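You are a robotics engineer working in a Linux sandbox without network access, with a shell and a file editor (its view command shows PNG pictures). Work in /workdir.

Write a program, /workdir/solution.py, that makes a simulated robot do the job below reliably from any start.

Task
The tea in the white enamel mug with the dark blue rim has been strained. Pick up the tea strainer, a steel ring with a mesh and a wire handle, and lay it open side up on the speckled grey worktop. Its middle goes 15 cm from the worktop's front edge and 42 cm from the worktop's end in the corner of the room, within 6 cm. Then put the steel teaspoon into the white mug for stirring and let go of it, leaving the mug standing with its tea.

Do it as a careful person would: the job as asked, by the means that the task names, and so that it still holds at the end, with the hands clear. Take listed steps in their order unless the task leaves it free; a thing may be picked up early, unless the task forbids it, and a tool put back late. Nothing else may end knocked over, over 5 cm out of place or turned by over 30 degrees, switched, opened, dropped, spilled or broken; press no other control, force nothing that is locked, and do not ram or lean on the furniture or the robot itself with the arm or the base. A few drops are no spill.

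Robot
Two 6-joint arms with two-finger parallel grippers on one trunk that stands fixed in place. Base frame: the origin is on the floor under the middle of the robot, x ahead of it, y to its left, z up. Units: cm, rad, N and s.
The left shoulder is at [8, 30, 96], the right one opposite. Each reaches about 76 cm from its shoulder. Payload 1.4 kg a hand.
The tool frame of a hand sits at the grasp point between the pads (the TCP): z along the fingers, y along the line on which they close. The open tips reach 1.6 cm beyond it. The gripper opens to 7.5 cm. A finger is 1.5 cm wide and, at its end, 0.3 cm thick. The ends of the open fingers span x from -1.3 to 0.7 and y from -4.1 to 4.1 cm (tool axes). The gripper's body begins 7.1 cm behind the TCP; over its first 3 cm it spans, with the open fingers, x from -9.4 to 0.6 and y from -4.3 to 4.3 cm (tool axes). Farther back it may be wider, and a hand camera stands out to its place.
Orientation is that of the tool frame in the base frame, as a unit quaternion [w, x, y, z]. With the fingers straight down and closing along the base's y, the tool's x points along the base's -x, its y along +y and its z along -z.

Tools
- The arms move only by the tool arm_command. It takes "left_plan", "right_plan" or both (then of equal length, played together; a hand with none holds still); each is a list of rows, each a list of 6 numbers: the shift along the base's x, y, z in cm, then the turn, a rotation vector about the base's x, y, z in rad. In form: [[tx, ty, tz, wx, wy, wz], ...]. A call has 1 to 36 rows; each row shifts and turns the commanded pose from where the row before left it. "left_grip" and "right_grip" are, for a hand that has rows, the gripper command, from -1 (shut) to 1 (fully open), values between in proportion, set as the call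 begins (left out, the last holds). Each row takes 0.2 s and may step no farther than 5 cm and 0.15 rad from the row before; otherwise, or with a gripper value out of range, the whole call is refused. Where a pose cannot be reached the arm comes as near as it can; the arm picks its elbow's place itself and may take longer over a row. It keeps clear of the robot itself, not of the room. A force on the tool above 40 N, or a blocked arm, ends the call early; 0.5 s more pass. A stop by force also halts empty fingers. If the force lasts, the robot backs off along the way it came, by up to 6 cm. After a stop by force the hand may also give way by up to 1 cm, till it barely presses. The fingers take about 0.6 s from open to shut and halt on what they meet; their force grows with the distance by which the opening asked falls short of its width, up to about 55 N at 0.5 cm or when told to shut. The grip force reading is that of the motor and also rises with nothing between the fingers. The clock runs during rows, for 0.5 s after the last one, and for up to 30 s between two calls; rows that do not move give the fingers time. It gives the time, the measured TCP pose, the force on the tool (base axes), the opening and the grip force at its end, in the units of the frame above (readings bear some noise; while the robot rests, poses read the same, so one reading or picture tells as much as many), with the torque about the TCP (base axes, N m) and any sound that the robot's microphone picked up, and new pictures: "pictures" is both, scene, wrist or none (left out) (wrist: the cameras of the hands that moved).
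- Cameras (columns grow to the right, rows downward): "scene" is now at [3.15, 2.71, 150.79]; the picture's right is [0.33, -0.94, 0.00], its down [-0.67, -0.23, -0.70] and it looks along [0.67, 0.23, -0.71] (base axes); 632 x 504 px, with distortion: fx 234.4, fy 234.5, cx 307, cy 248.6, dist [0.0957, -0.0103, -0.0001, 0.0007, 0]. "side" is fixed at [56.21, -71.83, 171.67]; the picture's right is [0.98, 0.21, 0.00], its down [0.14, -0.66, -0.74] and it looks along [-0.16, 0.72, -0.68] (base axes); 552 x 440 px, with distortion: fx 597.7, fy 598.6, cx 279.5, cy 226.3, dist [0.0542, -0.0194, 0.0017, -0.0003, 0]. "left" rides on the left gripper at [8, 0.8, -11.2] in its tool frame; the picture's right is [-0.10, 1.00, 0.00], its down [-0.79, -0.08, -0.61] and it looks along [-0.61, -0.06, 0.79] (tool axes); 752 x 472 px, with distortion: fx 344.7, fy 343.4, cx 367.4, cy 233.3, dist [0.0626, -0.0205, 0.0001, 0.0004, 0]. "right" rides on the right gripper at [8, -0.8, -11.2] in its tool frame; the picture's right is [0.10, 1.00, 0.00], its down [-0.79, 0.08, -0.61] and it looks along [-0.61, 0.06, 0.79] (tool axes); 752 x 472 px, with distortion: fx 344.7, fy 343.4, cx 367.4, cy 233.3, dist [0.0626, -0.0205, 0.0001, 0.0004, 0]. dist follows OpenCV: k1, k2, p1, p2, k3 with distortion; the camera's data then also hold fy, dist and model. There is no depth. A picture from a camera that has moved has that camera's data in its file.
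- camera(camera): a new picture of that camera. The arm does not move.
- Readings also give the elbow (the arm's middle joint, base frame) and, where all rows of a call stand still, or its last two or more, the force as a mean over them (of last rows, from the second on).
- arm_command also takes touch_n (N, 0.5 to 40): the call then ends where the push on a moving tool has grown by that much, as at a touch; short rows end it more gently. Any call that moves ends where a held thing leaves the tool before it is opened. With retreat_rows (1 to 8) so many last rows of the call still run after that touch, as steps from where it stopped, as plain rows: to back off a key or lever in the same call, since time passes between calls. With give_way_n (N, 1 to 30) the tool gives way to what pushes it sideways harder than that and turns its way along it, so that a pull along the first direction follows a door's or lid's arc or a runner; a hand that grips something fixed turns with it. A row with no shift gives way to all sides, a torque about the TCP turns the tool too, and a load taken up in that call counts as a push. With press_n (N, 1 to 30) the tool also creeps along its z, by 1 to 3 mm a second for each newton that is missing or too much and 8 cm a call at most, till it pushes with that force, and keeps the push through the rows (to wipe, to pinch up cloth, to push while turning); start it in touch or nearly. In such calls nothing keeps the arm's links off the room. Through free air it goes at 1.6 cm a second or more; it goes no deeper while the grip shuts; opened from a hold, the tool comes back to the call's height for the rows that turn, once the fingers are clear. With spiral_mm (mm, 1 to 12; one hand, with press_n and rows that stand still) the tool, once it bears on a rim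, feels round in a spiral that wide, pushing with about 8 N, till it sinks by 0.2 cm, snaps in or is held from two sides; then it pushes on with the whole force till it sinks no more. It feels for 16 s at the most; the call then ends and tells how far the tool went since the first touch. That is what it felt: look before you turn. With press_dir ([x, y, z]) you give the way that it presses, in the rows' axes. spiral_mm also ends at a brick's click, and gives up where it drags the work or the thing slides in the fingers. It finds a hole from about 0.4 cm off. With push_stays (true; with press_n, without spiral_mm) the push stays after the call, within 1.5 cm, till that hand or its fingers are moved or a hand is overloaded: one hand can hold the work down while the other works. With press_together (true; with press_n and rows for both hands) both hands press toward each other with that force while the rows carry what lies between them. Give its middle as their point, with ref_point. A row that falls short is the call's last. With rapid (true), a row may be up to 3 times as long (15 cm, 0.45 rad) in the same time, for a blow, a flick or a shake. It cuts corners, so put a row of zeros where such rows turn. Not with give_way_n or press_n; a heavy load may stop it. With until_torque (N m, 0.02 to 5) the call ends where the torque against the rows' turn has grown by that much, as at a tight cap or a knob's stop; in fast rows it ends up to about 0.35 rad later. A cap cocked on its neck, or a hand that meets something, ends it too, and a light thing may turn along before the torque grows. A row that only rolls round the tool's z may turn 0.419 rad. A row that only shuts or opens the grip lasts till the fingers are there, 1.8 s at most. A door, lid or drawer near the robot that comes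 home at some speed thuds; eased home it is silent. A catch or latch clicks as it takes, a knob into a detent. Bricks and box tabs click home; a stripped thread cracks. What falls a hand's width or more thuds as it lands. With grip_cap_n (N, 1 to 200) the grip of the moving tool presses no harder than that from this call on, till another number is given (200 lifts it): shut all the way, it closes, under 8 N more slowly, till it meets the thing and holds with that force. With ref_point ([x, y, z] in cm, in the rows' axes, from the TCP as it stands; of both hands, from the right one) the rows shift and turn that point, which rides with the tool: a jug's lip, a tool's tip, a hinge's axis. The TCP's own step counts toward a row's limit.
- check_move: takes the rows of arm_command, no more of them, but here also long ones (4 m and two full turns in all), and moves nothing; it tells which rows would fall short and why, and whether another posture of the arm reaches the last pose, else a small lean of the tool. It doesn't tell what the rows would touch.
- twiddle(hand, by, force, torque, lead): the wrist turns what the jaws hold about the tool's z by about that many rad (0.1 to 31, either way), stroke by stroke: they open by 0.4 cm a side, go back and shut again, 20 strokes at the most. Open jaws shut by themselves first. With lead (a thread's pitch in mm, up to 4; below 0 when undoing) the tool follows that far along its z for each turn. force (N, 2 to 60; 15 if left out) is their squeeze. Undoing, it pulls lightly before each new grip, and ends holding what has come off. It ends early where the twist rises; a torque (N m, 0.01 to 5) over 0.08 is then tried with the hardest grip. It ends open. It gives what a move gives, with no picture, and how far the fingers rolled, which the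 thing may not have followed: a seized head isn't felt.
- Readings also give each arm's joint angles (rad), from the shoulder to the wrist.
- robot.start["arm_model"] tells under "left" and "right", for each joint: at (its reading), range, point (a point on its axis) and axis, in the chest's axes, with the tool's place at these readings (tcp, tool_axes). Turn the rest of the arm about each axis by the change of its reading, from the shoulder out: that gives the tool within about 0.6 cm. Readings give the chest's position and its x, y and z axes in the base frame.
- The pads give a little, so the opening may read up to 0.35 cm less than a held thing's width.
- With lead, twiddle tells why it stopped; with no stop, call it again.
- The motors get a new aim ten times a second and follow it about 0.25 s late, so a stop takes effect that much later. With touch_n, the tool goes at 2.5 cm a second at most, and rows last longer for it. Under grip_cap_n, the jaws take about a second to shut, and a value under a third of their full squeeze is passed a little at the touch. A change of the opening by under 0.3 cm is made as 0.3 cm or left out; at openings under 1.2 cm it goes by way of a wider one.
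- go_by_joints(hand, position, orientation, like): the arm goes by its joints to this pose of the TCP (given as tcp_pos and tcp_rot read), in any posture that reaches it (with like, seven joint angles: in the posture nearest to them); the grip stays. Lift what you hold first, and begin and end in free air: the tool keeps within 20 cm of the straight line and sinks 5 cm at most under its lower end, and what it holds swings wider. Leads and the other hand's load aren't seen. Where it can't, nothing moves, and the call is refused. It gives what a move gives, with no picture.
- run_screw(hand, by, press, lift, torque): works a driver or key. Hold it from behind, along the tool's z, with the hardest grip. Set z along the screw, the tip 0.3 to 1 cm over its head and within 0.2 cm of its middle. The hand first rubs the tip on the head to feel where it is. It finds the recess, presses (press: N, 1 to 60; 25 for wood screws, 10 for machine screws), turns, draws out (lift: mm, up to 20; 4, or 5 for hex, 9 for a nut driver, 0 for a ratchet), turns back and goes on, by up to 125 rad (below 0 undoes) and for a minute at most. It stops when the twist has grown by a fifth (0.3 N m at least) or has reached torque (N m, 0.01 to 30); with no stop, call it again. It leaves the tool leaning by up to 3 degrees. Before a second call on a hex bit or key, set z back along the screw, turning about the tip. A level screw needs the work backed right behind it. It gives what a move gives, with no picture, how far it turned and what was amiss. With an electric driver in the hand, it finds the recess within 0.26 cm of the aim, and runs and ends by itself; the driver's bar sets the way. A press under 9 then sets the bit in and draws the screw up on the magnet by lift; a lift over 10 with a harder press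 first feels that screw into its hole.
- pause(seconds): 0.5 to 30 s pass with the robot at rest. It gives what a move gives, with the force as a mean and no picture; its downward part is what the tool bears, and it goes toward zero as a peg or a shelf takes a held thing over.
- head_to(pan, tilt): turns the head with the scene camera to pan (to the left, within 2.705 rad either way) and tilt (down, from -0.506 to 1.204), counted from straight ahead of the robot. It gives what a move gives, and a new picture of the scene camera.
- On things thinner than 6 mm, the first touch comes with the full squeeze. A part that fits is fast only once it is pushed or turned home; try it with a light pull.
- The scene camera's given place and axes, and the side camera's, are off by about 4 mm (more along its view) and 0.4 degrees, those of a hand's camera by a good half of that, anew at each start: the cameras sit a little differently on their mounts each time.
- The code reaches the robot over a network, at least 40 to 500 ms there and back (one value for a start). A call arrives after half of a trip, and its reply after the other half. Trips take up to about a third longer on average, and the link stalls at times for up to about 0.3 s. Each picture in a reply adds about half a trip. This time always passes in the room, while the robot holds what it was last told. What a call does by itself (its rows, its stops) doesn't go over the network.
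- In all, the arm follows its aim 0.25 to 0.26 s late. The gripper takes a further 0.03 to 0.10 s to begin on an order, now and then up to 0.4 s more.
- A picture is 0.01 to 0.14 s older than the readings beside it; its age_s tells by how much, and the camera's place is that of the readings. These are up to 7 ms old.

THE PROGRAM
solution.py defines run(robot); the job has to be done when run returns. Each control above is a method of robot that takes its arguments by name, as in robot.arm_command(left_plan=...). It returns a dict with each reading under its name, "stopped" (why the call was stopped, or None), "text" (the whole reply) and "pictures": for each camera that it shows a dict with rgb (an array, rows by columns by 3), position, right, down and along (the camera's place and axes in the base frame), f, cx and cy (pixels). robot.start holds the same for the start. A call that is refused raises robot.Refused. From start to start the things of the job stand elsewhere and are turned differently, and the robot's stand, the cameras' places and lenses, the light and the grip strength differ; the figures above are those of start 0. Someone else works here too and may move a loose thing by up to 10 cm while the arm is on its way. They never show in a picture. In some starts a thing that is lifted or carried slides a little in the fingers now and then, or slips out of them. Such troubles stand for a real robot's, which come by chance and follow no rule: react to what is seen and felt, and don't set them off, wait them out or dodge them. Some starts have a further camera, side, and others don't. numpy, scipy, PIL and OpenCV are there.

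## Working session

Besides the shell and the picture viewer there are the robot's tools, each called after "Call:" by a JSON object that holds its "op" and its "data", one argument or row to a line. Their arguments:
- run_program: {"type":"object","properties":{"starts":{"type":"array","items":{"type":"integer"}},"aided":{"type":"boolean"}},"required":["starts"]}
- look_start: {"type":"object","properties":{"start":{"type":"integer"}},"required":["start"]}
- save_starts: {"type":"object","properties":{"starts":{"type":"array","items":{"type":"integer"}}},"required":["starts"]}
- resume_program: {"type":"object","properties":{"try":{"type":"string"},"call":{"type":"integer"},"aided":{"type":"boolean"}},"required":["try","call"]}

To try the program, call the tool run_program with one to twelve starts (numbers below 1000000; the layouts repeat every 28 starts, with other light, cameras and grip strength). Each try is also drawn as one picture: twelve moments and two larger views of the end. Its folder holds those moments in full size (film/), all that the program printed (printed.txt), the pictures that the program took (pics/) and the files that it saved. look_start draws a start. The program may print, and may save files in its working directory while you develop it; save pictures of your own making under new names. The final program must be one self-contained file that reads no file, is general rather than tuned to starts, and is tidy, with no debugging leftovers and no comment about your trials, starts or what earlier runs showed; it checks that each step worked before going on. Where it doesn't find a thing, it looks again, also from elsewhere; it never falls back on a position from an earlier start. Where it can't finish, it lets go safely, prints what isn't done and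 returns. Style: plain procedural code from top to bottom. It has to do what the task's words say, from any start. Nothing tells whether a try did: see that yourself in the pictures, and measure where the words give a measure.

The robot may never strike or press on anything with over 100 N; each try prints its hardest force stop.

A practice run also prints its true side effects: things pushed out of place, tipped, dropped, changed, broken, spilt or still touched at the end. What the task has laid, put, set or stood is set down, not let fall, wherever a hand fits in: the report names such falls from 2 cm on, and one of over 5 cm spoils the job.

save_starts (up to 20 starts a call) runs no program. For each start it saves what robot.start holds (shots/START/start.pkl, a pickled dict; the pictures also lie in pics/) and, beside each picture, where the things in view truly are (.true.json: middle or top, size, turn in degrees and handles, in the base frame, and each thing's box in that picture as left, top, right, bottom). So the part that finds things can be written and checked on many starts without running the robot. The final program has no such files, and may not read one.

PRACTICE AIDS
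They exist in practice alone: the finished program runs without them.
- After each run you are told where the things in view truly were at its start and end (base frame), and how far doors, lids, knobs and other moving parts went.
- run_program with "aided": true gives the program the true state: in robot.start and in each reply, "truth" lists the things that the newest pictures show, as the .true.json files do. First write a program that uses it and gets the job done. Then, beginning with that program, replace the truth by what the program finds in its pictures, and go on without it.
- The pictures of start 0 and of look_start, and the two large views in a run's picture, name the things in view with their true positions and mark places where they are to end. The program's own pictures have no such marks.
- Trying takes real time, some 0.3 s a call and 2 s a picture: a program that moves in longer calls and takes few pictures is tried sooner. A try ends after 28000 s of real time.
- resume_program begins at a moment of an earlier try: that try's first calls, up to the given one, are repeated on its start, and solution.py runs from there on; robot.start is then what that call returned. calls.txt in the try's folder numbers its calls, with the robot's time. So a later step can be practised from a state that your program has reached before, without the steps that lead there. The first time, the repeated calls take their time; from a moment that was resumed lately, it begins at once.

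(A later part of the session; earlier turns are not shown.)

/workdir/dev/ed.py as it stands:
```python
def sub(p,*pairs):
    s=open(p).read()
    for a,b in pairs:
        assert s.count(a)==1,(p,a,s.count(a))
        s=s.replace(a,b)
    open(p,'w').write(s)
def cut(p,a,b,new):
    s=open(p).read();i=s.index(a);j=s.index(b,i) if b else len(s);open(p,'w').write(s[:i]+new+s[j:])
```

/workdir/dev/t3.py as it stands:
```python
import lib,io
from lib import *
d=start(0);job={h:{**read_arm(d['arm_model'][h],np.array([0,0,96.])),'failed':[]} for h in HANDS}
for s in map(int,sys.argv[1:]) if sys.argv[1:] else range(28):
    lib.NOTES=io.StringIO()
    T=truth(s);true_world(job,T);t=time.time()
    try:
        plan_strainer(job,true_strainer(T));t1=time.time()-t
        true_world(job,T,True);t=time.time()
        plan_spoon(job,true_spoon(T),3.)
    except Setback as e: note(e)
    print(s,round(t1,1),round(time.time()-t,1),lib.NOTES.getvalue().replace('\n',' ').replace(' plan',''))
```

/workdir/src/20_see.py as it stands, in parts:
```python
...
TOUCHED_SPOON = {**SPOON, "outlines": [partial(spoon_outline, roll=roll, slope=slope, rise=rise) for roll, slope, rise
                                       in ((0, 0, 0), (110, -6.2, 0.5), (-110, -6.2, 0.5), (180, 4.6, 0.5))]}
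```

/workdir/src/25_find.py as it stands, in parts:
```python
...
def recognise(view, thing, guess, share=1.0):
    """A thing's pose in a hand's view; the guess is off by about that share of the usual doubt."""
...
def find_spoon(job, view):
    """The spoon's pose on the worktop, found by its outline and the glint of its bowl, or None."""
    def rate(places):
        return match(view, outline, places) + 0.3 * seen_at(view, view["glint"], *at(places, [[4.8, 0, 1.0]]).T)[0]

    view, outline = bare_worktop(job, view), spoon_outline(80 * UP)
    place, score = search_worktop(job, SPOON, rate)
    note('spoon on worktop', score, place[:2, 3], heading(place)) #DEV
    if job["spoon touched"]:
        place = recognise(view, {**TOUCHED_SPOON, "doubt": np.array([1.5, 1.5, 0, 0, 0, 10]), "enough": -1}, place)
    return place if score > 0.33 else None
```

```bash
cd /workdir/dev && python3 - <<'E'
from ed import *
sub('../src/25_find.py',('''    if job["spoon touched"]:
        place = recognise(view, {**TOUCHED_SPOON, "doubt": np.array([1.5, 1.5, 0, 0, 0, 10]), "enough": -1}, place)
''',''))
E
(python3 t3.py 0 5 14 17 22 | cut -c1-200) & (sleep 1; python3 t3.py 13 23 24 25 26 | cut -c1-200 > /tmp/b); wait; cat /tmp/b; cd ..; grep -n '.\{121,\}' src/*.py | grep -v '#DEV$'
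```

```text
0 1.5 5.0 strainer [left -11.6 25 0 0 0.55 1.13 4.5] spoon [right [-3.8 0 30] [0 0 3.4] 0.6 1.28] 
5 0.9 5.8 strainer [left -11.6 30 0 4 0.76 2.64 4.5] spoon [right [-2.8 180 30] [0 0 3.4] 1.2 6.37] 
14 0.6 5.6 strainer [left -11.6 35 0 16 2.46 3.01 4.5] spoon [right [-2.8 180 35] [0 -8 3.4] 3.03 7.41] 
17 0.8 4.5 strainer [left -11.6 45 0 24 5.16 5.94 4.5] spoon [right [0.6 180 35] [0 -8 3.4] 2.2 to 58.9 14 -75 45 6.34 15.07] 
22 0.7 5.4 strainer [left -11.6 40 0 16 2.59 3.14 4.5] spoon [right [-2.8 180 -20] [0 -8 3.4] 1.79 4.17] 
13 1.2 5.9 strainer [left -11.6 30 0 0 0.66 2.2 4.5] spoon [right [-3.8 180 20] [0 0 2.3] 3.64 5.38] 
23 0.6 5.1 strainer [left -11.6 40 0 12 2.06 2.61 4.5] spoon [right [-3.8 0 45] [0 0 3.4] 1.56 3.26] 
24 0.6 5.5 strainer [left -11.6 40 0 16 2.61 3.16 4.5] spoon [right [-2.8 180 40] [0 0 3.4] 1.43 7.86] 
25 1.2 6.1 strainer [left -11.6 25 0 4 0.72 1.79 4.5] spoon [right [-2.8 180 30] [0 -8 3.4] 2.32 7.49] 
26 1.1 5.5 strainer [left -11.6 30 0 4 0.76 1.87 4.5] spoon [right [0.6 180 25] [0 -32 3.4] 8.97 to 51.9 -16 -180 0 3.97 16] 
src/10_head.py:37:SPOON_BALLS = np.array([[5.5, 0, 1.2, 1.5], [3.8, 0, 1.2, 1.3]] + [[x, 0, 0.6, 0.6] for x in (-6.5, -4.5, -2.5, -0.5, 1.5)])
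src/10_head.py:329:        possible = min(joint_room(arm, joints).min(), spare.min()) > -1e-6 and gap.min() > min(0.8, gap[0], gap[-1]) - 0.3
src/10_head.py:337:    hold_still(job, hand, 3 if force == 200 else 8, **{hand + "_grip": 2 * opening / FULL_OPENING - 1}, grip_cap_n=force)
src/20_see.py:113:        scores.append(view["edges"].take((direction.astype(np.int32) % DIRECTIONS * height + row) * width + column).mean(1))
src/25_find.py:158:    return best_of(lambda v: match(view, outline, leaning(v)), [-200, -20, 42, -200, 2.5], [200, 20, 70, 200, 5.5], 60000)[1]
src/25_find.py:166:        return job["mug"] @ turn("z", yaw) @ shift(-4.2, aside, MUG_HEIGHT + 0.1) @ turn("y", -slope) @ shift(along, 0, 0)
src/25_find.py:169:    values, score = best_of(lambda v: match(view, outline, across_mug(v)), [-200, 4, -1.5, -4], [200, 10, 1.5, 4], 60000)
src/25_find.py:194:    """Pose and match of the lying strainer. A handle without a ring counts for little; its last known place for more."""
src/30_plan.py:19:        worst = np.maximum(worst, awkwardness(job, hand, tools, part * opening, np.where(np.isfinite(worst), cost, np.inf)))
src/30_plan.py:33:    sight = {**job[hand]["sight"], "hidden": np.pad(job[hand]["sight"]["hidden"][30:-30, 30:-30], 30, constant_values=1)}
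src/30_plan.py:38:    cost += 12 * hidden + ((np.linalg.norm(ray, axis=1) - distance) / 8) ** 2 + (np.maximum(0, 60 - steepness) / 20) ** 2
src/30_plan.py:49:    return plan_look(job, hand, facing @ shift(-6, 0, 15) @ pointing_down(20.0), points[::2], 26.0, [-100, -60, 0, 60, 100])
```

```bash
cd /workdir && cat build.sh && wc -l src/*.py && cat src/10_head.py
```

```text
#!/bin/bash
cd /workdir
if [ "$1" = final ]; then cat src/*.py | grep -v '#DEV$' > solution.py; else cat src/*.py dev/aid.py dev/spy.py > solution.py; fi
python3 -c "import ast;ast.parse(open('solution.py').read())" && wc -l solution.py
  371 src/10_head.py
  236 src/20_see.py
  226 src/25_find.py
  245 src/30_plan.py
  403 src/40_flow.py
 1481 total
"""Lay the tea strainer on the worktop, then stand the teaspoon in the enamel mug.

Lengths are in cm and in the base frame. A pose is a 4 x 4 matrix; most functions take whole stacks of them.
"""
from functools import partial

import cv2
import numpy as np
from scipy import ndimage
from scipy.spatial.transform import Rotation

HANDS = ("left", "right")
UP = np.array([0.0, 0.0, 1.0])

# The job.
FROM_FRONT, FROM_END, TOLERANCE = 15.0, 42.0, 6.0

# Sizes of the furniture and the things.
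WORKTOP, SLAB = 91.0, 5.4
FREE_DEPTH = 36.0  # the arms stay out of the strip along the back wall, where the tall things and the glassware stand

# Mug frame: origin on the worktop under the axis, handle along +x. Balls are x, y, z, radius.
MUG_RADIUS, MUG_HEIGHT = 4.3, 8.0
MUG_BALLS = np.array([[0, 0, 0, 4.0], [5.2, 0, 0, 1.0], [6.6, 0, 0, 1.0]])
BLUE_MUG_SIZE = (0.95, 0.95, 1.19)

# Strainer frame: origin in the ring's centre, handle along -x, open side +z.
RING_RADIUS, BOWL_DEPTH = 3.25, 3.0
STRAINER_MIDDLE = np.array([-4.7, 0.0, 0.0])
SLOPE_ON_MUG, SLOPE_ON_WORKTOP = 21.0, 13.0
STRAINER_BALLS = np.array([[0, 0, 0, 3.3], [4, 0, 0, 0.7]] + [[x, 0, 0, 0.8] for x in (-5, -7, -9, -11, -13)])
STRAINER_WIRE = np.array([[-3.2, 0.93, 0], [-5.1, 0.6, 0], [-13.0, 0.83, 0], [-13.5, 0.57, 0], [-13.6, 0, 0]])
STRAINER_BOWL = [(3.5, 0.15), (3.5, -0.25), (3.2, -0.35), (3.0, -1.3), (2.5, -2.2), (1.6, -2.85), (0.1, -3.05)]

# Spoon frame: origin on the worktop under the middle of the lying spoon, bowl along +x.
SPOON_TIP = np.array([7.0, 0.0, 0.7])
SPOON_BALLS = np.array([[5.5, 0, 1.2, 1.5], [3.8, 0, 1.2, 1.3]] + [[x, 0, 0.6, 0.6] for x in (-6.5, -4.5, -2.5, -0.5, 1.5)])
SPOON_SHAPE = np.array([  # x, and there the half width, the height and the bowl's depth
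    [-7.0, -6.8, -6.3, -5.5, -4.0, -2.0, 0.00, 1.50, 2.40, 2.80, 3.30, 4.00, 4.80, 5.60, 6.30, 6.80, 7.00],
    [0.17, 0.39, 0.43, 0.42, 0.39, 0.31, 0.22, 0.18, 0.22, 0.54, 1.00, 1.31, 1.36, 1.13, 0.78, 0.46, 0.12],
    [0.23, 0.17, 0.14, 0.12, 0.25, 0.65, 1.08, 1.28, 1.30, 1.27, 1.22, 1.18, 1.12, 1.04, 0.97, 0.92, 0.90],
    [0.00, 0.00, 0.00, 0.00, 0.00, 0.00, 0.00, 0.00, 0.00, 0.23, 0.45, 0.78, 0.98, 0.90, 0.60, 0.25, 0.00]])

# The hand in its tool frame: one finger as x, z, radius and the rest, with the camera on its stalk, as balls.
FINGER = np.array([[0.35, 1.3, 0.3], [-0.5, 0.5, 0.3], [0.3, 0.2, 0.4], [-1.3, -0.4, 0.4], [0.1, -1.4, 0.6],
                   [-2.2, -1.6, 0.6], [-0.3, -3.3, 1.0], [-3.6, -3.4, 0.9], [-0.6, -5.8, 1.35], [-3.4, -5.8, 1.35],
                   [-6.0, -5.8, 1.1]])
HAND_BALLS = np.array([[x, y, z, 1.6] for x in (-1.0, -4.4, -7.9) for y in (-2.8, 0.0, 2.8) for z in (-7.3, -9.0)]
                      + [[-4.4, 0, z, 3.0] for z in (-11, -14, -17)]
                      + [[x, 0, -13.3, 1.0] for x in (1.0, 4.0, 6.5)] + [[9.3, y, -13.0, 1.8] for y in (-0.8, 0.8)])
FINGER_CORNERS = np.array([[0.7, -0.05, 1.7], [0.7, 0.4, 1.7], [0.7, 2.3, -5.6], [0.7, 2.3, -7.5], [0.7, -0.05, -7.0],
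                           [-7.0, -0.1, -7.0], [-7.0, -0.1, -5.5]])
FINGERTIP = np.array([0.35, 0.0, 1.3])
FINGERTIP_RADIUS = 0.3
FULL_OPENING = 7.5

# The grid on which obstacles are mapped, and the number of directions in which edges are looked for.
MAP_CORNER, MAP_STEP, MAP_SHAPE = np.array([20.0, -60.0]), 0.25, (360, 560)
DIRECTIONS = 16


class Setback(Exception):
    """A step didn't work out."""


def check(condition, trouble):
    if not condition:
        raise Setback(trouble)


# ---------------------------------------------------------------- poses

def combinations(*axes):
    """Every combination of the given values, as one flat array for each axis."""
    return [a.ravel().astype(float) for a in np.meshgrid(*axes, indexing="ij")]


def shift(x, y, z):
    x, y, z = np.broadcast_arrays(x, y, z)
    pose = np.zeros(x.shape + (4, 4)) + np.eye(4)
    pose[..., :3, 3] = np.stack([x, y, z], -1)
    return pose


def turn(axis, degrees):
    angle = np.radians(degrees)
    i, j = {"x": (1, 2), "y": (2, 0), "z": (0, 1)}[axis]
    pose = np.zeros(np.shape(angle) + (4, 4)) + np.eye(4)
    pose[..., i, i] = pose[..., j, j] = np.cos(angle)
    pose[..., j, i], pose[..., i, j] = np.sin(angle), -np.sin(angle)
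    return pose


def at(pose, points):
    """Where points given in the frame of each pose lie."""
    points = np.asarray(points, float)
    if points.ndim == 1:
        return pose[..., :3, :3] @ points + pose[..., :3, 3]
    return points @ np.swapaxes(pose[..., :3, :3], -1, -2) + pose[..., None, :3, 3]


def heading(pose):
    return np.degrees(np.arctan2(pose[..., 1, 0], pose[..., 0, 0]))


def pointing_down(tilt):
    """The tool with its fingers down, leaning toward +x by tilt, its camera on the -x side."""
    return turn("y", 180.0 - tilt)


def between(start, end, count):
    """Poses on the straight way from start to end, both included."""
    part = np.linspace(0, 1, count)[:, None]
    swing = Rotation.from_matrix(end[:3, :3] @ start[:3, :3].T).as_rotvec()
    poses = shift(*(start[:3, 3] + part * (end[:3, 3] - start[:3, 3])).T)
    poses[:, :3, :3] = Rotation.from_rotvec(part * swing).as_matrix() @ start[:3, :3]
    return poses


# ---------------------------------------------------------------- the arm's geometry

def read_arm(model, chest):
    """Link lengths and joint ranges, in the angles that joints_for uses."""
    used = [0, 1, 3, 4, 5, 6]
    points, axes = np.array(model["point"], float)[used], np.array(model["axis"], float)[used]
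    tool = shift(*(model["tcp"] + chest))
    tool[:3, :3] = np.array(model["tool_axes"]).T
    outward = np.cross(axes[1], UP)
    wrist = points[5] + axes[5] * ((points[4] - points[5]) @ axes[5])
    chain = [complex((p - points[0]) @ outward, p[2]) for p in (*points[1:4], wrist)]
    arm = {"base": points[0] * [1, 1, 0] + chest, "shoulder": chain[0], "links": np.abs(np.diff(chain)),
           "wrist": tool[:3, :3].T @ (wrist - model["tcp"])}
    sense = np.sign([axes[0][2], -1, -1, -1, axes[4] @ np.cross(tool[:3, 2], axes[1]), axes[5] @ tool[:3, 2]])
    play = (np.array(model["range"]) - np.array(model["at"])[:, None])[used]
    ends = joints_for(arm, tool)[0][:, None] + sense[:, None] * play
    arm["low"], arm["high"] = ends.min(1), ends.max(1)
    return arm


def in_arm_plane(yaw, point):
    """A point of the arm's upright plane, given as outward + 1j * up, as a vector in space."""
    return np.stack([point.real * np.cos(yaw), point.real * np.sin(yaw), point.imag], -1)


def joints_for(arm, tool):
    """The joint angles for tool poses, and the length that the arm has to spare there."""
    upper, fore, link = arm["links"]
    wrist = at(tool, arm["wrist"]) - arm["base"]
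    yaw = np.arctan2(wrist[..., 1], wrist[..., 0])
    local = (turn("z", -np.degrees(yaw)) @ tool)[..., :3, :3]
    pitch = np.arctan2(local[..., 2, 2], local[..., 0, 2])
    swing = np.arcsin(np.clip(local[..., 1, 2], -1, 1))
    hinge = local[..., 2, :] * np.cos(pitch)[..., None] - local[..., 0, :] * np.sin(pitch)[..., None]
    roll = np.arctan2(hinge[..., 1], -hinge[..., 0])
    span = np.hypot(wrist[..., 0], wrist[..., 1]) + 1j * wrist[..., 2] - link * np.exp(1j * pitch) - arm["shoulder"]
    bend = np.arccos(np.clip((np.abs(span) ** 2 - upper ** 2 - fore ** 2) / (2 * upper * fore), -1, 1))
    lift = np.angle(span) + np.arctan2(fore * np.sin(bend), upper + fore * np.cos(bend))
    return np.stack([yaw, lift, -bend, pitch - lift + bend, swing, roll], -1), upper + fore - np.abs(span)


def arm_chain(arm, joints):
    """Elbow, end of the forearm and direction of the wrist link in the arm's plane."""
    ways = np.exp(1j * np.cumsum(joints[..., 1:4], -1))
    elbow = arm["shoulder"] + arm["links"][0] * ways[..., 0]
    return elbow, elbow + arm["links"][1] * ways[..., 1], ways[..., 2]


def tool_for(arm, joints):
    _, forearm, way = arm_chain(arm, joints)
    wrist = arm["base"] + in_arm_plane(joints[..., 0], forearm + arm["links"][2] * way)
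    angles = np.degrees(joints)
    return (shift(*np.moveaxis(wrist, -1, 0)) @ turn("z", angles[..., 0]) @ turn("y", -np.angle(way, deg=True))
            @ turn("z", angles[..., 4]) @ turn("y", 90.0) @ turn("z", angles[..., 5]) @ shift(*-arm["wrist"]))


def joint_room(arm, joints):
    return np.minimum(joints - arm["low"], arm["high"] - joints).min(-1)


def within_reach(arm, tool):
    """A tool pose, leaned just as much as it takes for the arm to reach it."""
    x, y, z = combinations(*[np.arange(-12, 12.1, 1.5)] * 3)
    tools = tool @ turn("x", x) @ turn("y", y) @ turn("z", z)
    joints, spare = joints_for(arm, tools)
    lean = np.where((spare > 0.4) & (joint_room(arm, joints) > 0.015), x * x + 0.4 * y * y + z * z, np.inf)
    check(np.isfinite(lean.min()), "a pose is out of reach")
    return tools[np.argmin(lean)]


def arm_balls(arm, tools, opening, load=None):
    """Balls that cover the load, the fingers, the hand and the arm, in that order: centres and radii."""
    parts = [] if load is None else [(tools, load)]
    parts += [(tools @ shift(0, side * opening / 2, 0), np.c_[FINGER[:, 0], side * FINGER[:, 2], FINGER[:, 1:]])
              for side in (-1, 1)]
    parts.append((tools, HAND_BALLS))
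    joints = joints_for(arm, tools)[0]
    elbow, forearm, way = arm_chain(arm, joints)
    flat = np.stack([forearm + way * (arm["links"][2] - 1.5 + 6j), forearm + way * (2 + 3j)]
                    + [forearm + (elbow - forearm) * part for part in np.linspace(0, 1, 7)], -1)
    centres = [at(pose, balls[:, :3]) for pose, balls in parts] + [arm["base"] + in_arm_plane(joints[..., :1], flat)]
    radii = [balls[:, 3] for _, balls in parts] + [np.full(flat.shape[-1], 4.0)]
    return np.concatenate(centres, -2), np.concatenate(radii)


def held_balls(hold, balls):
    """A held thing's balls in the tool frame; hold is the tool's pose in the thing's frame."""
    return np.c_[at(np.linalg.inv(hold), balls[:, :3]), balls[:, 3]]


# ---------------------------------------------------------------- room to move

def outside_corner(a, b):
    """Signed distance from the region where both a and b are negative."""
    return np.hypot(np.maximum(a, 0), np.maximum(b, 0)) + np.minimum(np.maximum(a, b), 0)


def gap_to_things(job, centres):
    """Distance of points from the enamel mug's wall and from all else that stands on the worktop."""
    height = centres[..., 2] - WORKTOP
    from_axis = np.linalg.norm(centres[..., :2] - job["mug"][:2, 3], axis=-1)
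    gap = outside_corner(np.abs(from_axis - MUG_RADIUS + 0.15) - 0.15, height - MUG_HEIGHT)
    cells = np.moveaxis((centres[..., :2] - MAP_CORNER) / MAP_STEP, -1, 0)
    for top, distance in job["clutter"] + job["strainer room"] + job["spoon room"]:
        gap = np.minimum(gap, outside_corner(ndimage.map_coordinates(distance, cells, order=1, mode="nearest"),
                                             height - top))
    return gap


def clearance(job, hand, tools, opening, load=None, touching=False):
    """The least gap round the arm at each tool pose. With touching, fingers and load may meet the worktop."""
    centres, radii = arm_balls(job[hand], tools, opening, load)
    to_worktop = outside_corner(job["front"] - centres[..., 0], centres[..., 2] - WORKTOP) - radii
    if touching:
        to_worktop = to_worktop[..., 2 * len(FINGER) + (0 if load is None else len(load)):]
    return np.minimum(to_worktop.min(-1), (gap_to_things(job, centres) - radii).min(-1))


def overhang(job, tools, load):
    """How much too near the worktop's front edge a load is at each tool pose, should it slip."""
    x, _, z = at(tools, load[:, :3].mean(0)).T
    return np.maximum(0, job["front"] + 4 + 0.3 * (z - WORKTOP) - x)


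def awkwardness(job, hand, tools, opening, cost):
    """Adds to cost how tight each tool pose is for the joints and in the room; infinite if it won't do."""
    joints, spare = joints_for(job[hand], tools)
    room = joint_room(job[hand], joints)
    cost = cost + 2.5 * np.maximum(0, 1 - room / 0.22) ** 2 + 3 * np.maximum(0, 1 - spare / 4) ** 2
    cost[(room < 0.05) | (spare < 0.7)] = np.inf
    for failed in job[hand]["failed"]:
        cost += 2 * np.maximum(0, 1 - np.linalg.norm(joints - failed, axis=-1) / 0.5)
    possible = np.flatnonzero(np.isfinite(cost))
    for first in range(0, len(possible), 4000):
        batch = possible[first:first + 4000]
        gap = clearance(job, hand, tools[batch], np.broadcast_to(opening, cost.shape)[batch], touching=True)
        cost[batch] += np.where(gap < 0.4, np.inf, 3 * np.maximum(0, 1 - gap / 3) ** 2)
    return cost


# ---------------------------------------------------------------- moving

def tool_pose(job, hand):
    w, x, y, z = job["reply"][hand + "_tcp_rot"]
    pose = shift(*job["reply"][hand + "_tcp_pos"])
    pose[:3, :3] = Rotation.from_quat([x, y, z, w]).as_matrix()
    return pose


def opening_of(job, hand):
    return job["reply"][hand + "_opening"]


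def command(job, hand, path, **options):
    """Plays the poses of a path as rows, and keeps track of the pose that the arm is told to hold."""
    turns = Rotation.from_matrix(path[1:, :3, :3] @ np.swapaxes(path[:-1, :3, :3], 1, 2)).as_rotvec()
    rows = np.c_[np.diff(path[:, :3, 3], axis=0), turns].tolist()
    reply = job["reply"] = job["robot"].arm_command(**{hand + "_plan": rows}, **options)
    aim = job[hand]["aim"] = tool_pose(job, hand)
    check(not reply["stopped"], reply["stopped"])
    if "out of reach" not in reply["text"]:
        aim[:] = path[-1]
    elif "short by 0.0 cm" in reply["text"]:
        aim[:, 3] = path[-1, :, 3]


def hold_still(job, hand, rows, **options):
    command(job, hand, np.array([job[hand]["aim"]] * (rows + 1)), **options)


def follow(job, hand, path, pace):
    """Plays a closely sampled path at about pace cm a row."""
    turns = Rotation.from_matrix(path[1:, :3, :3] @ np.swapaxes(path[:-1, :3, :3], 1, 2)).magnitude()
    way = np.r_[0, np.cumsum(np.maximum(np.linalg.norm(np.diff(path[:, :3, 3], axis=0), axis=1), 28 * turns))]
    stations = np.searchsorted(way, np.linspace(0, way[-1], int(way[-1] / pace) + 2)[1:-1])
    path = path[np.r_[0, stations, -1].astype(int)]
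    for first in range(0, len(path) - 1, 36):
        command(job, hand, path[first:first + 37])
        short = job[hand]["aim"][:3] - path[first:first + 37][-1, :3]
        check(np.abs(short).max() < 0.15, f"the {hand} arm falls short of its way")


def go_straight(job, hand, goal, pace=1.5):
    follow(job, hand, between(job[hand]["aim"], within_reach(job[hand], goal), 200), pace)


def detour(arm, goal, rise, ahead, lead, lag, count):
    """Tool poses on a way to goal joint by joint, with the shoulder raised and the tool further ahead in between."""
    start, end = np.clip(joints_for(arm, np.array([arm["aim"], goal]))[0], arm["low"] + 0.01, arm["high"] - 0.01)
    part = np.linspace(0, 1, count)
    bulge = np.sin(np.pi / 2 * np.interp(part, [0, 0.3, 0.7, 1], [0, 1, 1, 0]))
    joints = start + np.interp(part, [lead, 1 - lag], [0, 1])[:, None] * (end - start)
    joints[:, 1] += rise * bulge
    return shift(ahead * bulge, 0, 0) @ tool_for(arm, joints)


def travel(job, hand, goal):
    """Goes to goal by a way that keeps clear of the things, and a load low and over the worktop."""
    arm, load = job[hand], job[hand]["load"]
    goal = within_reach(arm, goal)
    best_cost, best = np.inf, None
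    for rise, ahead, lead, lag in zip(*combinations([0, 0.08, 0.16, 0.26, 0.4, 0.6], [0, 4, 8], [0, 0.25], [0, 0.25])):
        path = detour(arm, goal, rise, ahead, lead, lag, 41)
        joints, spare = joints_for(arm, path)
        gap = clearance(job, hand, path, opening_of(job, hand), load)
        wanted = np.minimum(*(gap[i] + 0.3 * np.linalg.norm(path[:, :3, 3] - path[i, :3, 3], axis=1) for i in (0, -1)))
        cost = np.max(np.minimum(wanted, 4.0) - gap) + 2 * rise + 0.05 * ahead + 0.2 * (lead + lag)
        if load is not None:
            cost += 0.5 * overhang(job, path, load).mean()
        possible = min(joint_room(arm, joints).min(), spare.min()) > -1e-6 and gap.min() > min(0.8, gap[0], gap[-1]) - 0.3
        if possible and cost < best_cost:
            best_cost, best = cost, (rise, ahead, lead, lag)
    check(best, f"the {hand} arm has no clear way")
    follow(job, hand, detour(arm, goal, *best, 401), 3.0 if load is None else 2.0)


def set_opening(job, hand, opening, force=200.0):
    hold_still(job, hand, 3 if force == 200 else 8, **{hand + "_grip": 2 * opening / FULL_OPENING - 1}, grip_cap_n=force)


def settle(job, hand, goal):
    """Goes straight to goal and takes out what the soft joints leave between the tool and it."""
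    go_straight(job, hand, goal, 1.0)
    for _ in range(2):
        miss = goal[:3, 3] - tool_pose(job, hand)[:3, 3]
        if np.linalg.norm(miss) > 0.3:
            go_straight(job, hand, shift(*np.clip(0.8 * miss, -1, 1)) @ job[hand]["aim"])


def touch_down(job, hand, depth, push=-np.inf):
    """Lowers the hand in small steps until it no longer follows them and bears push, by depth at the most."""
    heights = [tool_pose(job, hand)[2, 3]]
    F = [job["reply"][hand + "_force"][2]] #DEV
    for _ in range(round(depth / 0.4)):
        go_straight(job, hand, shift(0, 0, -0.4) @ job[hand]["aim"])
        heights.append(tool_pose(job, hand)[2, 3])
        F.append(job["reply"][hand + "_force"][2]) #DEV
        if len(heights) > 3 and heights[-4] - heights[-1] < 0.5 and job["reply"][hand + "_force"][2] > push:
            break
    note('  touch', -np.diff(heights), F, 'lag', heights[-1] - job[hand]["aim"][2, 3]) #DEV


def park(job, hand):
    """Draws the open hand back and aside, clear of the worktop and out of the head's view."""
    outward = 40.0 * np.sign(job[hand]["base"][1])
    goal = shift(*job[hand]["base"]) @ turn("z", outward) @ shift(19, 0, 8) @ pointing_down(25.0)
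    if "mug" not in job:
        go_straight(job, hand, goal, 3.0)
    elif np.linalg.norm(goal[:3, 3] - job[hand]["aim"][:3, 3]) > 2:
        travel(job, hand, goal)
    if opening_of(job, hand) < FULL_OPENING - 0.5:
        set_opening(job, hand, FULL_OPENING)
```

```bash
cd /workdir && grep -n '.\{121,\}' src/*.py | grep -v '#DEV$'
```

```text
src/10_head.py:37:SPOON_BALLS = np.array([[5.5, 0, 1.2, 1.5], [3.8, 0, 1.2, 1.3]] + [[x, 0, 0.6, 0.6] for x in (-6.5, -4.5, -2.5, -0.5, 1.5)])
src/10_head.py:329:        possible = min(joint_room(arm, joints).min(), spare.min()) > -1e-6 and gap.min() > min(0.8, gap[0], gap[-1]) - 0.3
src/10_head.py:337:    hold_still(job, hand, 3 if force == 200 else 8, **{hand + "_grip": 2 * opening / FULL_OPENING - 1}, grip_cap_n=force)
src/20_see.py:113:        scores.append(view["edges"].take((direction.astype(np.int32) % DIRECTIONS * height + row) * width + column).mean(1))
src/25_find.py:158:    return best_of(lambda v: match(view, outline, leaning(v)), [-200, -20, 42, -200, 2.5], [200, 20, 70, 200, 5.5], 60000)[1]
src/25_find.py:166:        return job["mug"] @ turn("z", yaw) @ shift(-4.2, aside, MUG_HEIGHT + 0.1) @ turn("y", -slope) @ shift(along, 0, 0)
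src/25_find.py:169:    values, score = best_of(lambda v: match(view, outline, across_mug(v)), [-200, 4, -1.5, -4], [200, 10, 1.5, 4], 60000)
src/25_find.py:194:    """Pose and match of the lying strainer. A handle without a ring counts for little; its last known place for more."""
src/30_plan.py:19:        worst = np.maximum(worst, awkwardness(job, hand, tools, part * opening, np.where(np.isfinite(worst), cost, np.inf)))
src/30_plan.py:33:    sight = {**job[hand]["sight"], "hidden": np.pad(job[hand]["sight"]["hidden"][30:-30, 30:-30], 30, constant_values=1)}
src/30_plan.py:38:    cost += 12 * hidden + ((np.linalg.norm(ray, axis=1) - distance) / 8) ** 2 + (np.maximum(0, 60 - steepness) / 20) ** 2
src/30_plan.py:49:    return plan_look(job, hand, facing @ shift(-6, 0, 15) @ pointing_down(20.0), points[::2], 26.0, [-100, -60, 0, 60, 100])
```

```bash
cd /workdir && sed -n 100,120p src/20_see.py && echo ------- && sed -n 145,226p src/25_find.py && echo ------- && sed -n 1,55p src/30_plan.py && cat dev/ed.py
```

```text
    """How well the picture bears out an outline (pairs of points) at each pose: about 0 by chance, 1 at best."""
    if view["edges"] is None:
        view["edges"] = edge_maps(view)
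    height, width = view["light"].shape
    ends = np.c_[outline.reshape(-1, 3), np.ones(2 * len(outline))].T.astype(np.float32)
    scores = []
    for first in range(0, len(poses), 1000):
        flat = (view["matrix"] @ poses[first:first + 1000]).astype(np.float32).reshape(-1, 4) @ ends
        depth = np.maximum(flat[2::3], 0.1)
        u, v = flat[0::3] / depth, flat[1::3] / depth
        direction = np.rint(np.arctan2(v[:, 1::2] - v[:, ::2], u[:, 1::2] - u[:, ::2]) * (DIRECTIONS / np.pi))
        column = np.clip((u[:, 1::2] + u[:, ::2] + 1) / 2, 0, width - 1).astype(np.int32)
        row = np.clip((v[:, 1::2] + v[:, ::2] + 1) / 2, 0, height - 1).astype(np.int32)
        scores.append(view["edges"].take((direction.astype(np.int32) % DIRECTIONS * height + row) * width + column).mean(1))
    return np.concatenate(scores)


def best_of(rate, low, high, count):
    """The values between low and high that rate highest, and their rating: many random tries, then breeding."""
    dice = np.random.default_rng(0)
    values = dice.uniform(low, high, (count, len(low)))
-------
    """The match of the spoon's handle, coming out of the tea and leaning on the mug's rim."""
    def leaning(values):
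        side, askew, slope, spin, along = values.T
        return (job["mug"] @ turn("z", side) @ shift(-4.05, 0, MUG_HEIGHT + 0.1) @ turn("z", askew) @ turn("y", slope)
                @ turn("x", spin) @ shift(along, 0, -0.3))

    edge = SPOON_SHAPE[:3, :8].T
    view, outline = without_mug_outline(job, view), strokes(np.r_[edge[::-1] * [1, -1, 1], edge], 0.4)
    rim = pixels(view, at(job["mug"], arc(MUG_RADIUS, MUG_HEIGHT))).astype(np.int32)
    brown = cv2.blur(view["tint"][..., 0] - view["tint"][..., 2], (3, 3)) > 0.2
    tea = cv2.findNonZero(cv2.fillConvexPoly(np.zeros_like(view["hidden"]), rim, 1) * brown)
    if tea is not None:
        cv2.polylines(view["hidden"], [cv2.convexHull(tea)], True, 1, 9)
    return best_of(lambda v: match(view, outline, leaning(v)), [-200, -20, 42, -200, 2.5], [200, 20, 70, 200, 5.5], 60000)[1]


def find_strainer_on_mug(job, view):
    """Pose and match of the strainer, with its handle on the mug's rim and its bowl in the mug or on the far rim."""
    def across_mug(values):
        yaw, along, aside, slope = values.T
        slope = slope + np.interp(along, [5.0, 6.0, 7.2, 8.6], [0, 12, 20, SLOPE_ON_MUG])
        return job["mug"] @ turn("z", yaw) @ shift(-4.2, aside, MUG_HEIGHT + 0.1) @ turn("y", -slope) @ shift(along, 0, 0)

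    view, outline = without_mug_outline(job, view), strainer_outline(80 * UP)
    values, score = best_of(lambda v: match(view, outline, across_mug(v)), [-200, 4, -1.5, -4], [200, 10, 1.5, 4], 60000)
    return across_mug(values), score


def search_worktop(job, thing, rate):
    """The place that rates highest for a thing, and its rating.

    Places count for less far from where it is expected, and where a close look has missed it.
    """
    def weighed(values):
        places = on_worktop(values)
        weight = np.interp(np.linalg.norm(values[:, :2] - job["expected"], axis=1), [24, 50], [1, 0.4])
        for spot in job["ruled out"]:
            weight[np.linalg.norm(at(places, thing["balls"][0, :3])[:, :2] - spot[:2], axis=1) < 2.5] *= 0.6
        return rate(places) * weight

    values, score = best_of(weighed, *work_area(job), 400000)
    return on_worktop(values), score


def strainer_at_rest():
    return shift(0, 0, BOWL_DEPTH + 0.1) @ turn("y", -SLOPE_ON_WORKTOP)


def find_strainer_on_worktop(job, view):
    """Pose and match of the lying strainer. A handle without a ring counts for little; its last known place for more."""
    def rate(places):
        ring, handle = (match(view, outline[part], places @ strainer_at_rest()) for part in (in_ring, ~in_ring))
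        away = np.linalg.norm(at(places, STRAINER_MIDDLE)[:, :2] - job["expected"], axis=1)
        return (ring + np.minimum(handle, ring + 0.1)) / 2 * np.interp(away, [4, 7], [1.5, 1])

    view, outline = bare_worktop(job, view), strainer_outline(80 * UP)
    in_ring = outline[:, 0, 0] > -RING_RADIUS - 0.35
    place, score = search_worktop(job, STRAINER, rate)
    return place @ strainer_at_rest(), score


def find_strainer(job, view):
    """The strainer's pose on the mug or on the worktop, or None."""
    if not job["set down"]:
        pose, score = find_strainer_on_mug(job, view)
        note('strainer on mug', score) #DEV
        if score > 0.14:
            return pose
    pose, score = find_strainer_on_worktop(job, view)
    note('strainer on worktop', score, pose[:2, 3], heading(pose)) #DEV
    return pose if score > 0.2 else None


def find_spoon(job, view):
    """The spoon's pose on the worktop, found by its outline and the glint of its bowl, or None."""
    def rate(places):
        return match(view, outline, places) + 0.3 * seen_at(view, view["glint"], *at(places, [[4.8, 0, 1.0]]).T)[0]

    view, outline = bare_worktop(job, view), spoon_outline(80 * UP)
    place, score = search_worktop(job, SPOON, rate)
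    note('spoon on worktop', score, place[:2, 3], heading(place)) #DEV
    return place if score > 0.33 else None
-------


# ---------------------------------------------------------------- choosing grips and places

STRAINER_OPENING, SPOON_OPENING, RELEASE_OPENING = 5.0, 3.4, 2.6
ANYWHERE = 20.0  # how far from its goal the strainer may be put down to be taken in a better grip
SPOON_NECK, SPOON_BOWL = 0.6, 4.7
SPOON_TILTS = [-30, -20, -10, 0, 10, 15, 20, 25, 30, 35, 40, 45, 50]


def backed_off(tools, back, up):
    return shift(0, 0, up) @ tools @ shift(0, 0, -back)


def gripping_cost(job, hand, tools, opening, cost):
    """Like awkwardness, for the whole way of the fingers from opening to shut."""
    worst = np.zeros(len(tools))
    for part in (1.0, 0.5, 0.0):
        worst = np.maximum(worst, awkwardness(job, hand, tools, part * opening, np.where(np.isfinite(worst), cost, np.inf)))
    return worst


def plan_look(job, hand, near, points, distance, spins):
    """A tool pose close to near from which the hand's camera looks down on points from about that distance."""
    steps = np.arange(-18, 19, 3)
    dx, dy, dz, nod, spin = combinations(steps, steps, np.arange(0, 16, 3), [-15, 0, 15, 30, 45], spins)
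    tools = shift(dx, dy, dz) @ near @ turn("y", -nod) @ turn("z", spin)
    cost = np.sqrt(dx ** 2 + dy ** 2 + dz ** 2) / 15 + np.abs(nod) / 40 + np.abs(spin) / 300 + np.maximum(0, 1 - dz / 3)
    cost = awkwardness(job, hand, tools, opening_of(job, hand), cost)
    check(np.isfinite(cost.min()), f"the {hand} hand has nowhere to look from")
    NOTE = np.c_[dx, dy, dz, nod, spin][np.isfinite(cost)] #DEV
    tools, cost = tools[np.isfinite(cost)], cost[np.isfinite(cost)]
    sight = {**job[hand]["sight"], "hidden": np.pad(job[hand]["sight"]["hidden"][30:-30, 30:-30], 30, constant_values=1)}
    hide_gripper(sight, np.eye(4), opening_of(job, hand))
    hidden = seen_at(sight, sight["hidden"], *at(np.linalg.inv(tools), points).T).mean(0)
    ray = at(tools, sight["eye"]) - points.mean(0)
    steepness = np.degrees(np.arctan2(ray[:, 2], np.hypot(ray[:, 0], ray[:, 1])))
    cost += 12 * hidden + ((np.linalg.norm(ray, axis=1) - distance) / 8) ** 2 + (np.maximum(0, 60 - steepness) / 20) ** 2
    i = np.argmin(cost); note('  look', hand, NOTE[i], 'hid', hidden[i], 'steep', steepness[i], 'dist', np.linalg.norm(ray[i]), 'cost', cost[i]) #DEV
    return tools[np.argmin(cost)]


def plan_overlook(job, hand, spot):
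    """A tool pose from which the hand's camera sees both the mug and the surroundings of a spot."""
    height = np.interp(np.linalg.norm(spot - job["mug"][:2, 3]), [4, 12], [MUG_HEIGHT + 2, 1])
    x, y = spot - job[hand]["base"][:2]
    facing = shift(*spot, WORKTOP) @ turn("z", np.degrees(np.arctan2(y, x)))
    points = np.r_[at(job["mug"], arc(MUG_RADIUS, MUG_HEIGHT)), at(facing, np.r_[arc(4, height), arc(10, height)])]
    return plan_look(job, hand, facing @ shift(-6, 0, 15) @ pointing_down(20.0), points[::2], 26.0, [-100, -60, 0, 60, 100])


def digging(tools, opening):
    """How far into the worktop the lower fingertip would be."""
    return np.maximum(0, WORKTOP + opening / 2 * np.abs(tools[:, 2, 1]) - at(tools, FINGERTIP)[:, 2])

def sub(p,*pairs):
    s=open(p).read()
    for a,b in pairs:
        assert s.count(a)==1,(p,a,s.count(a))
        s=s.replace(a,b)
    open(p,'w').write(s)
def cut(p,a,b,new):
    s=open(p).read();i=s.index(a);j=s.index(b,i) if b else len(s);open(p,'w').write(s[:i]+new+s[j:])
```

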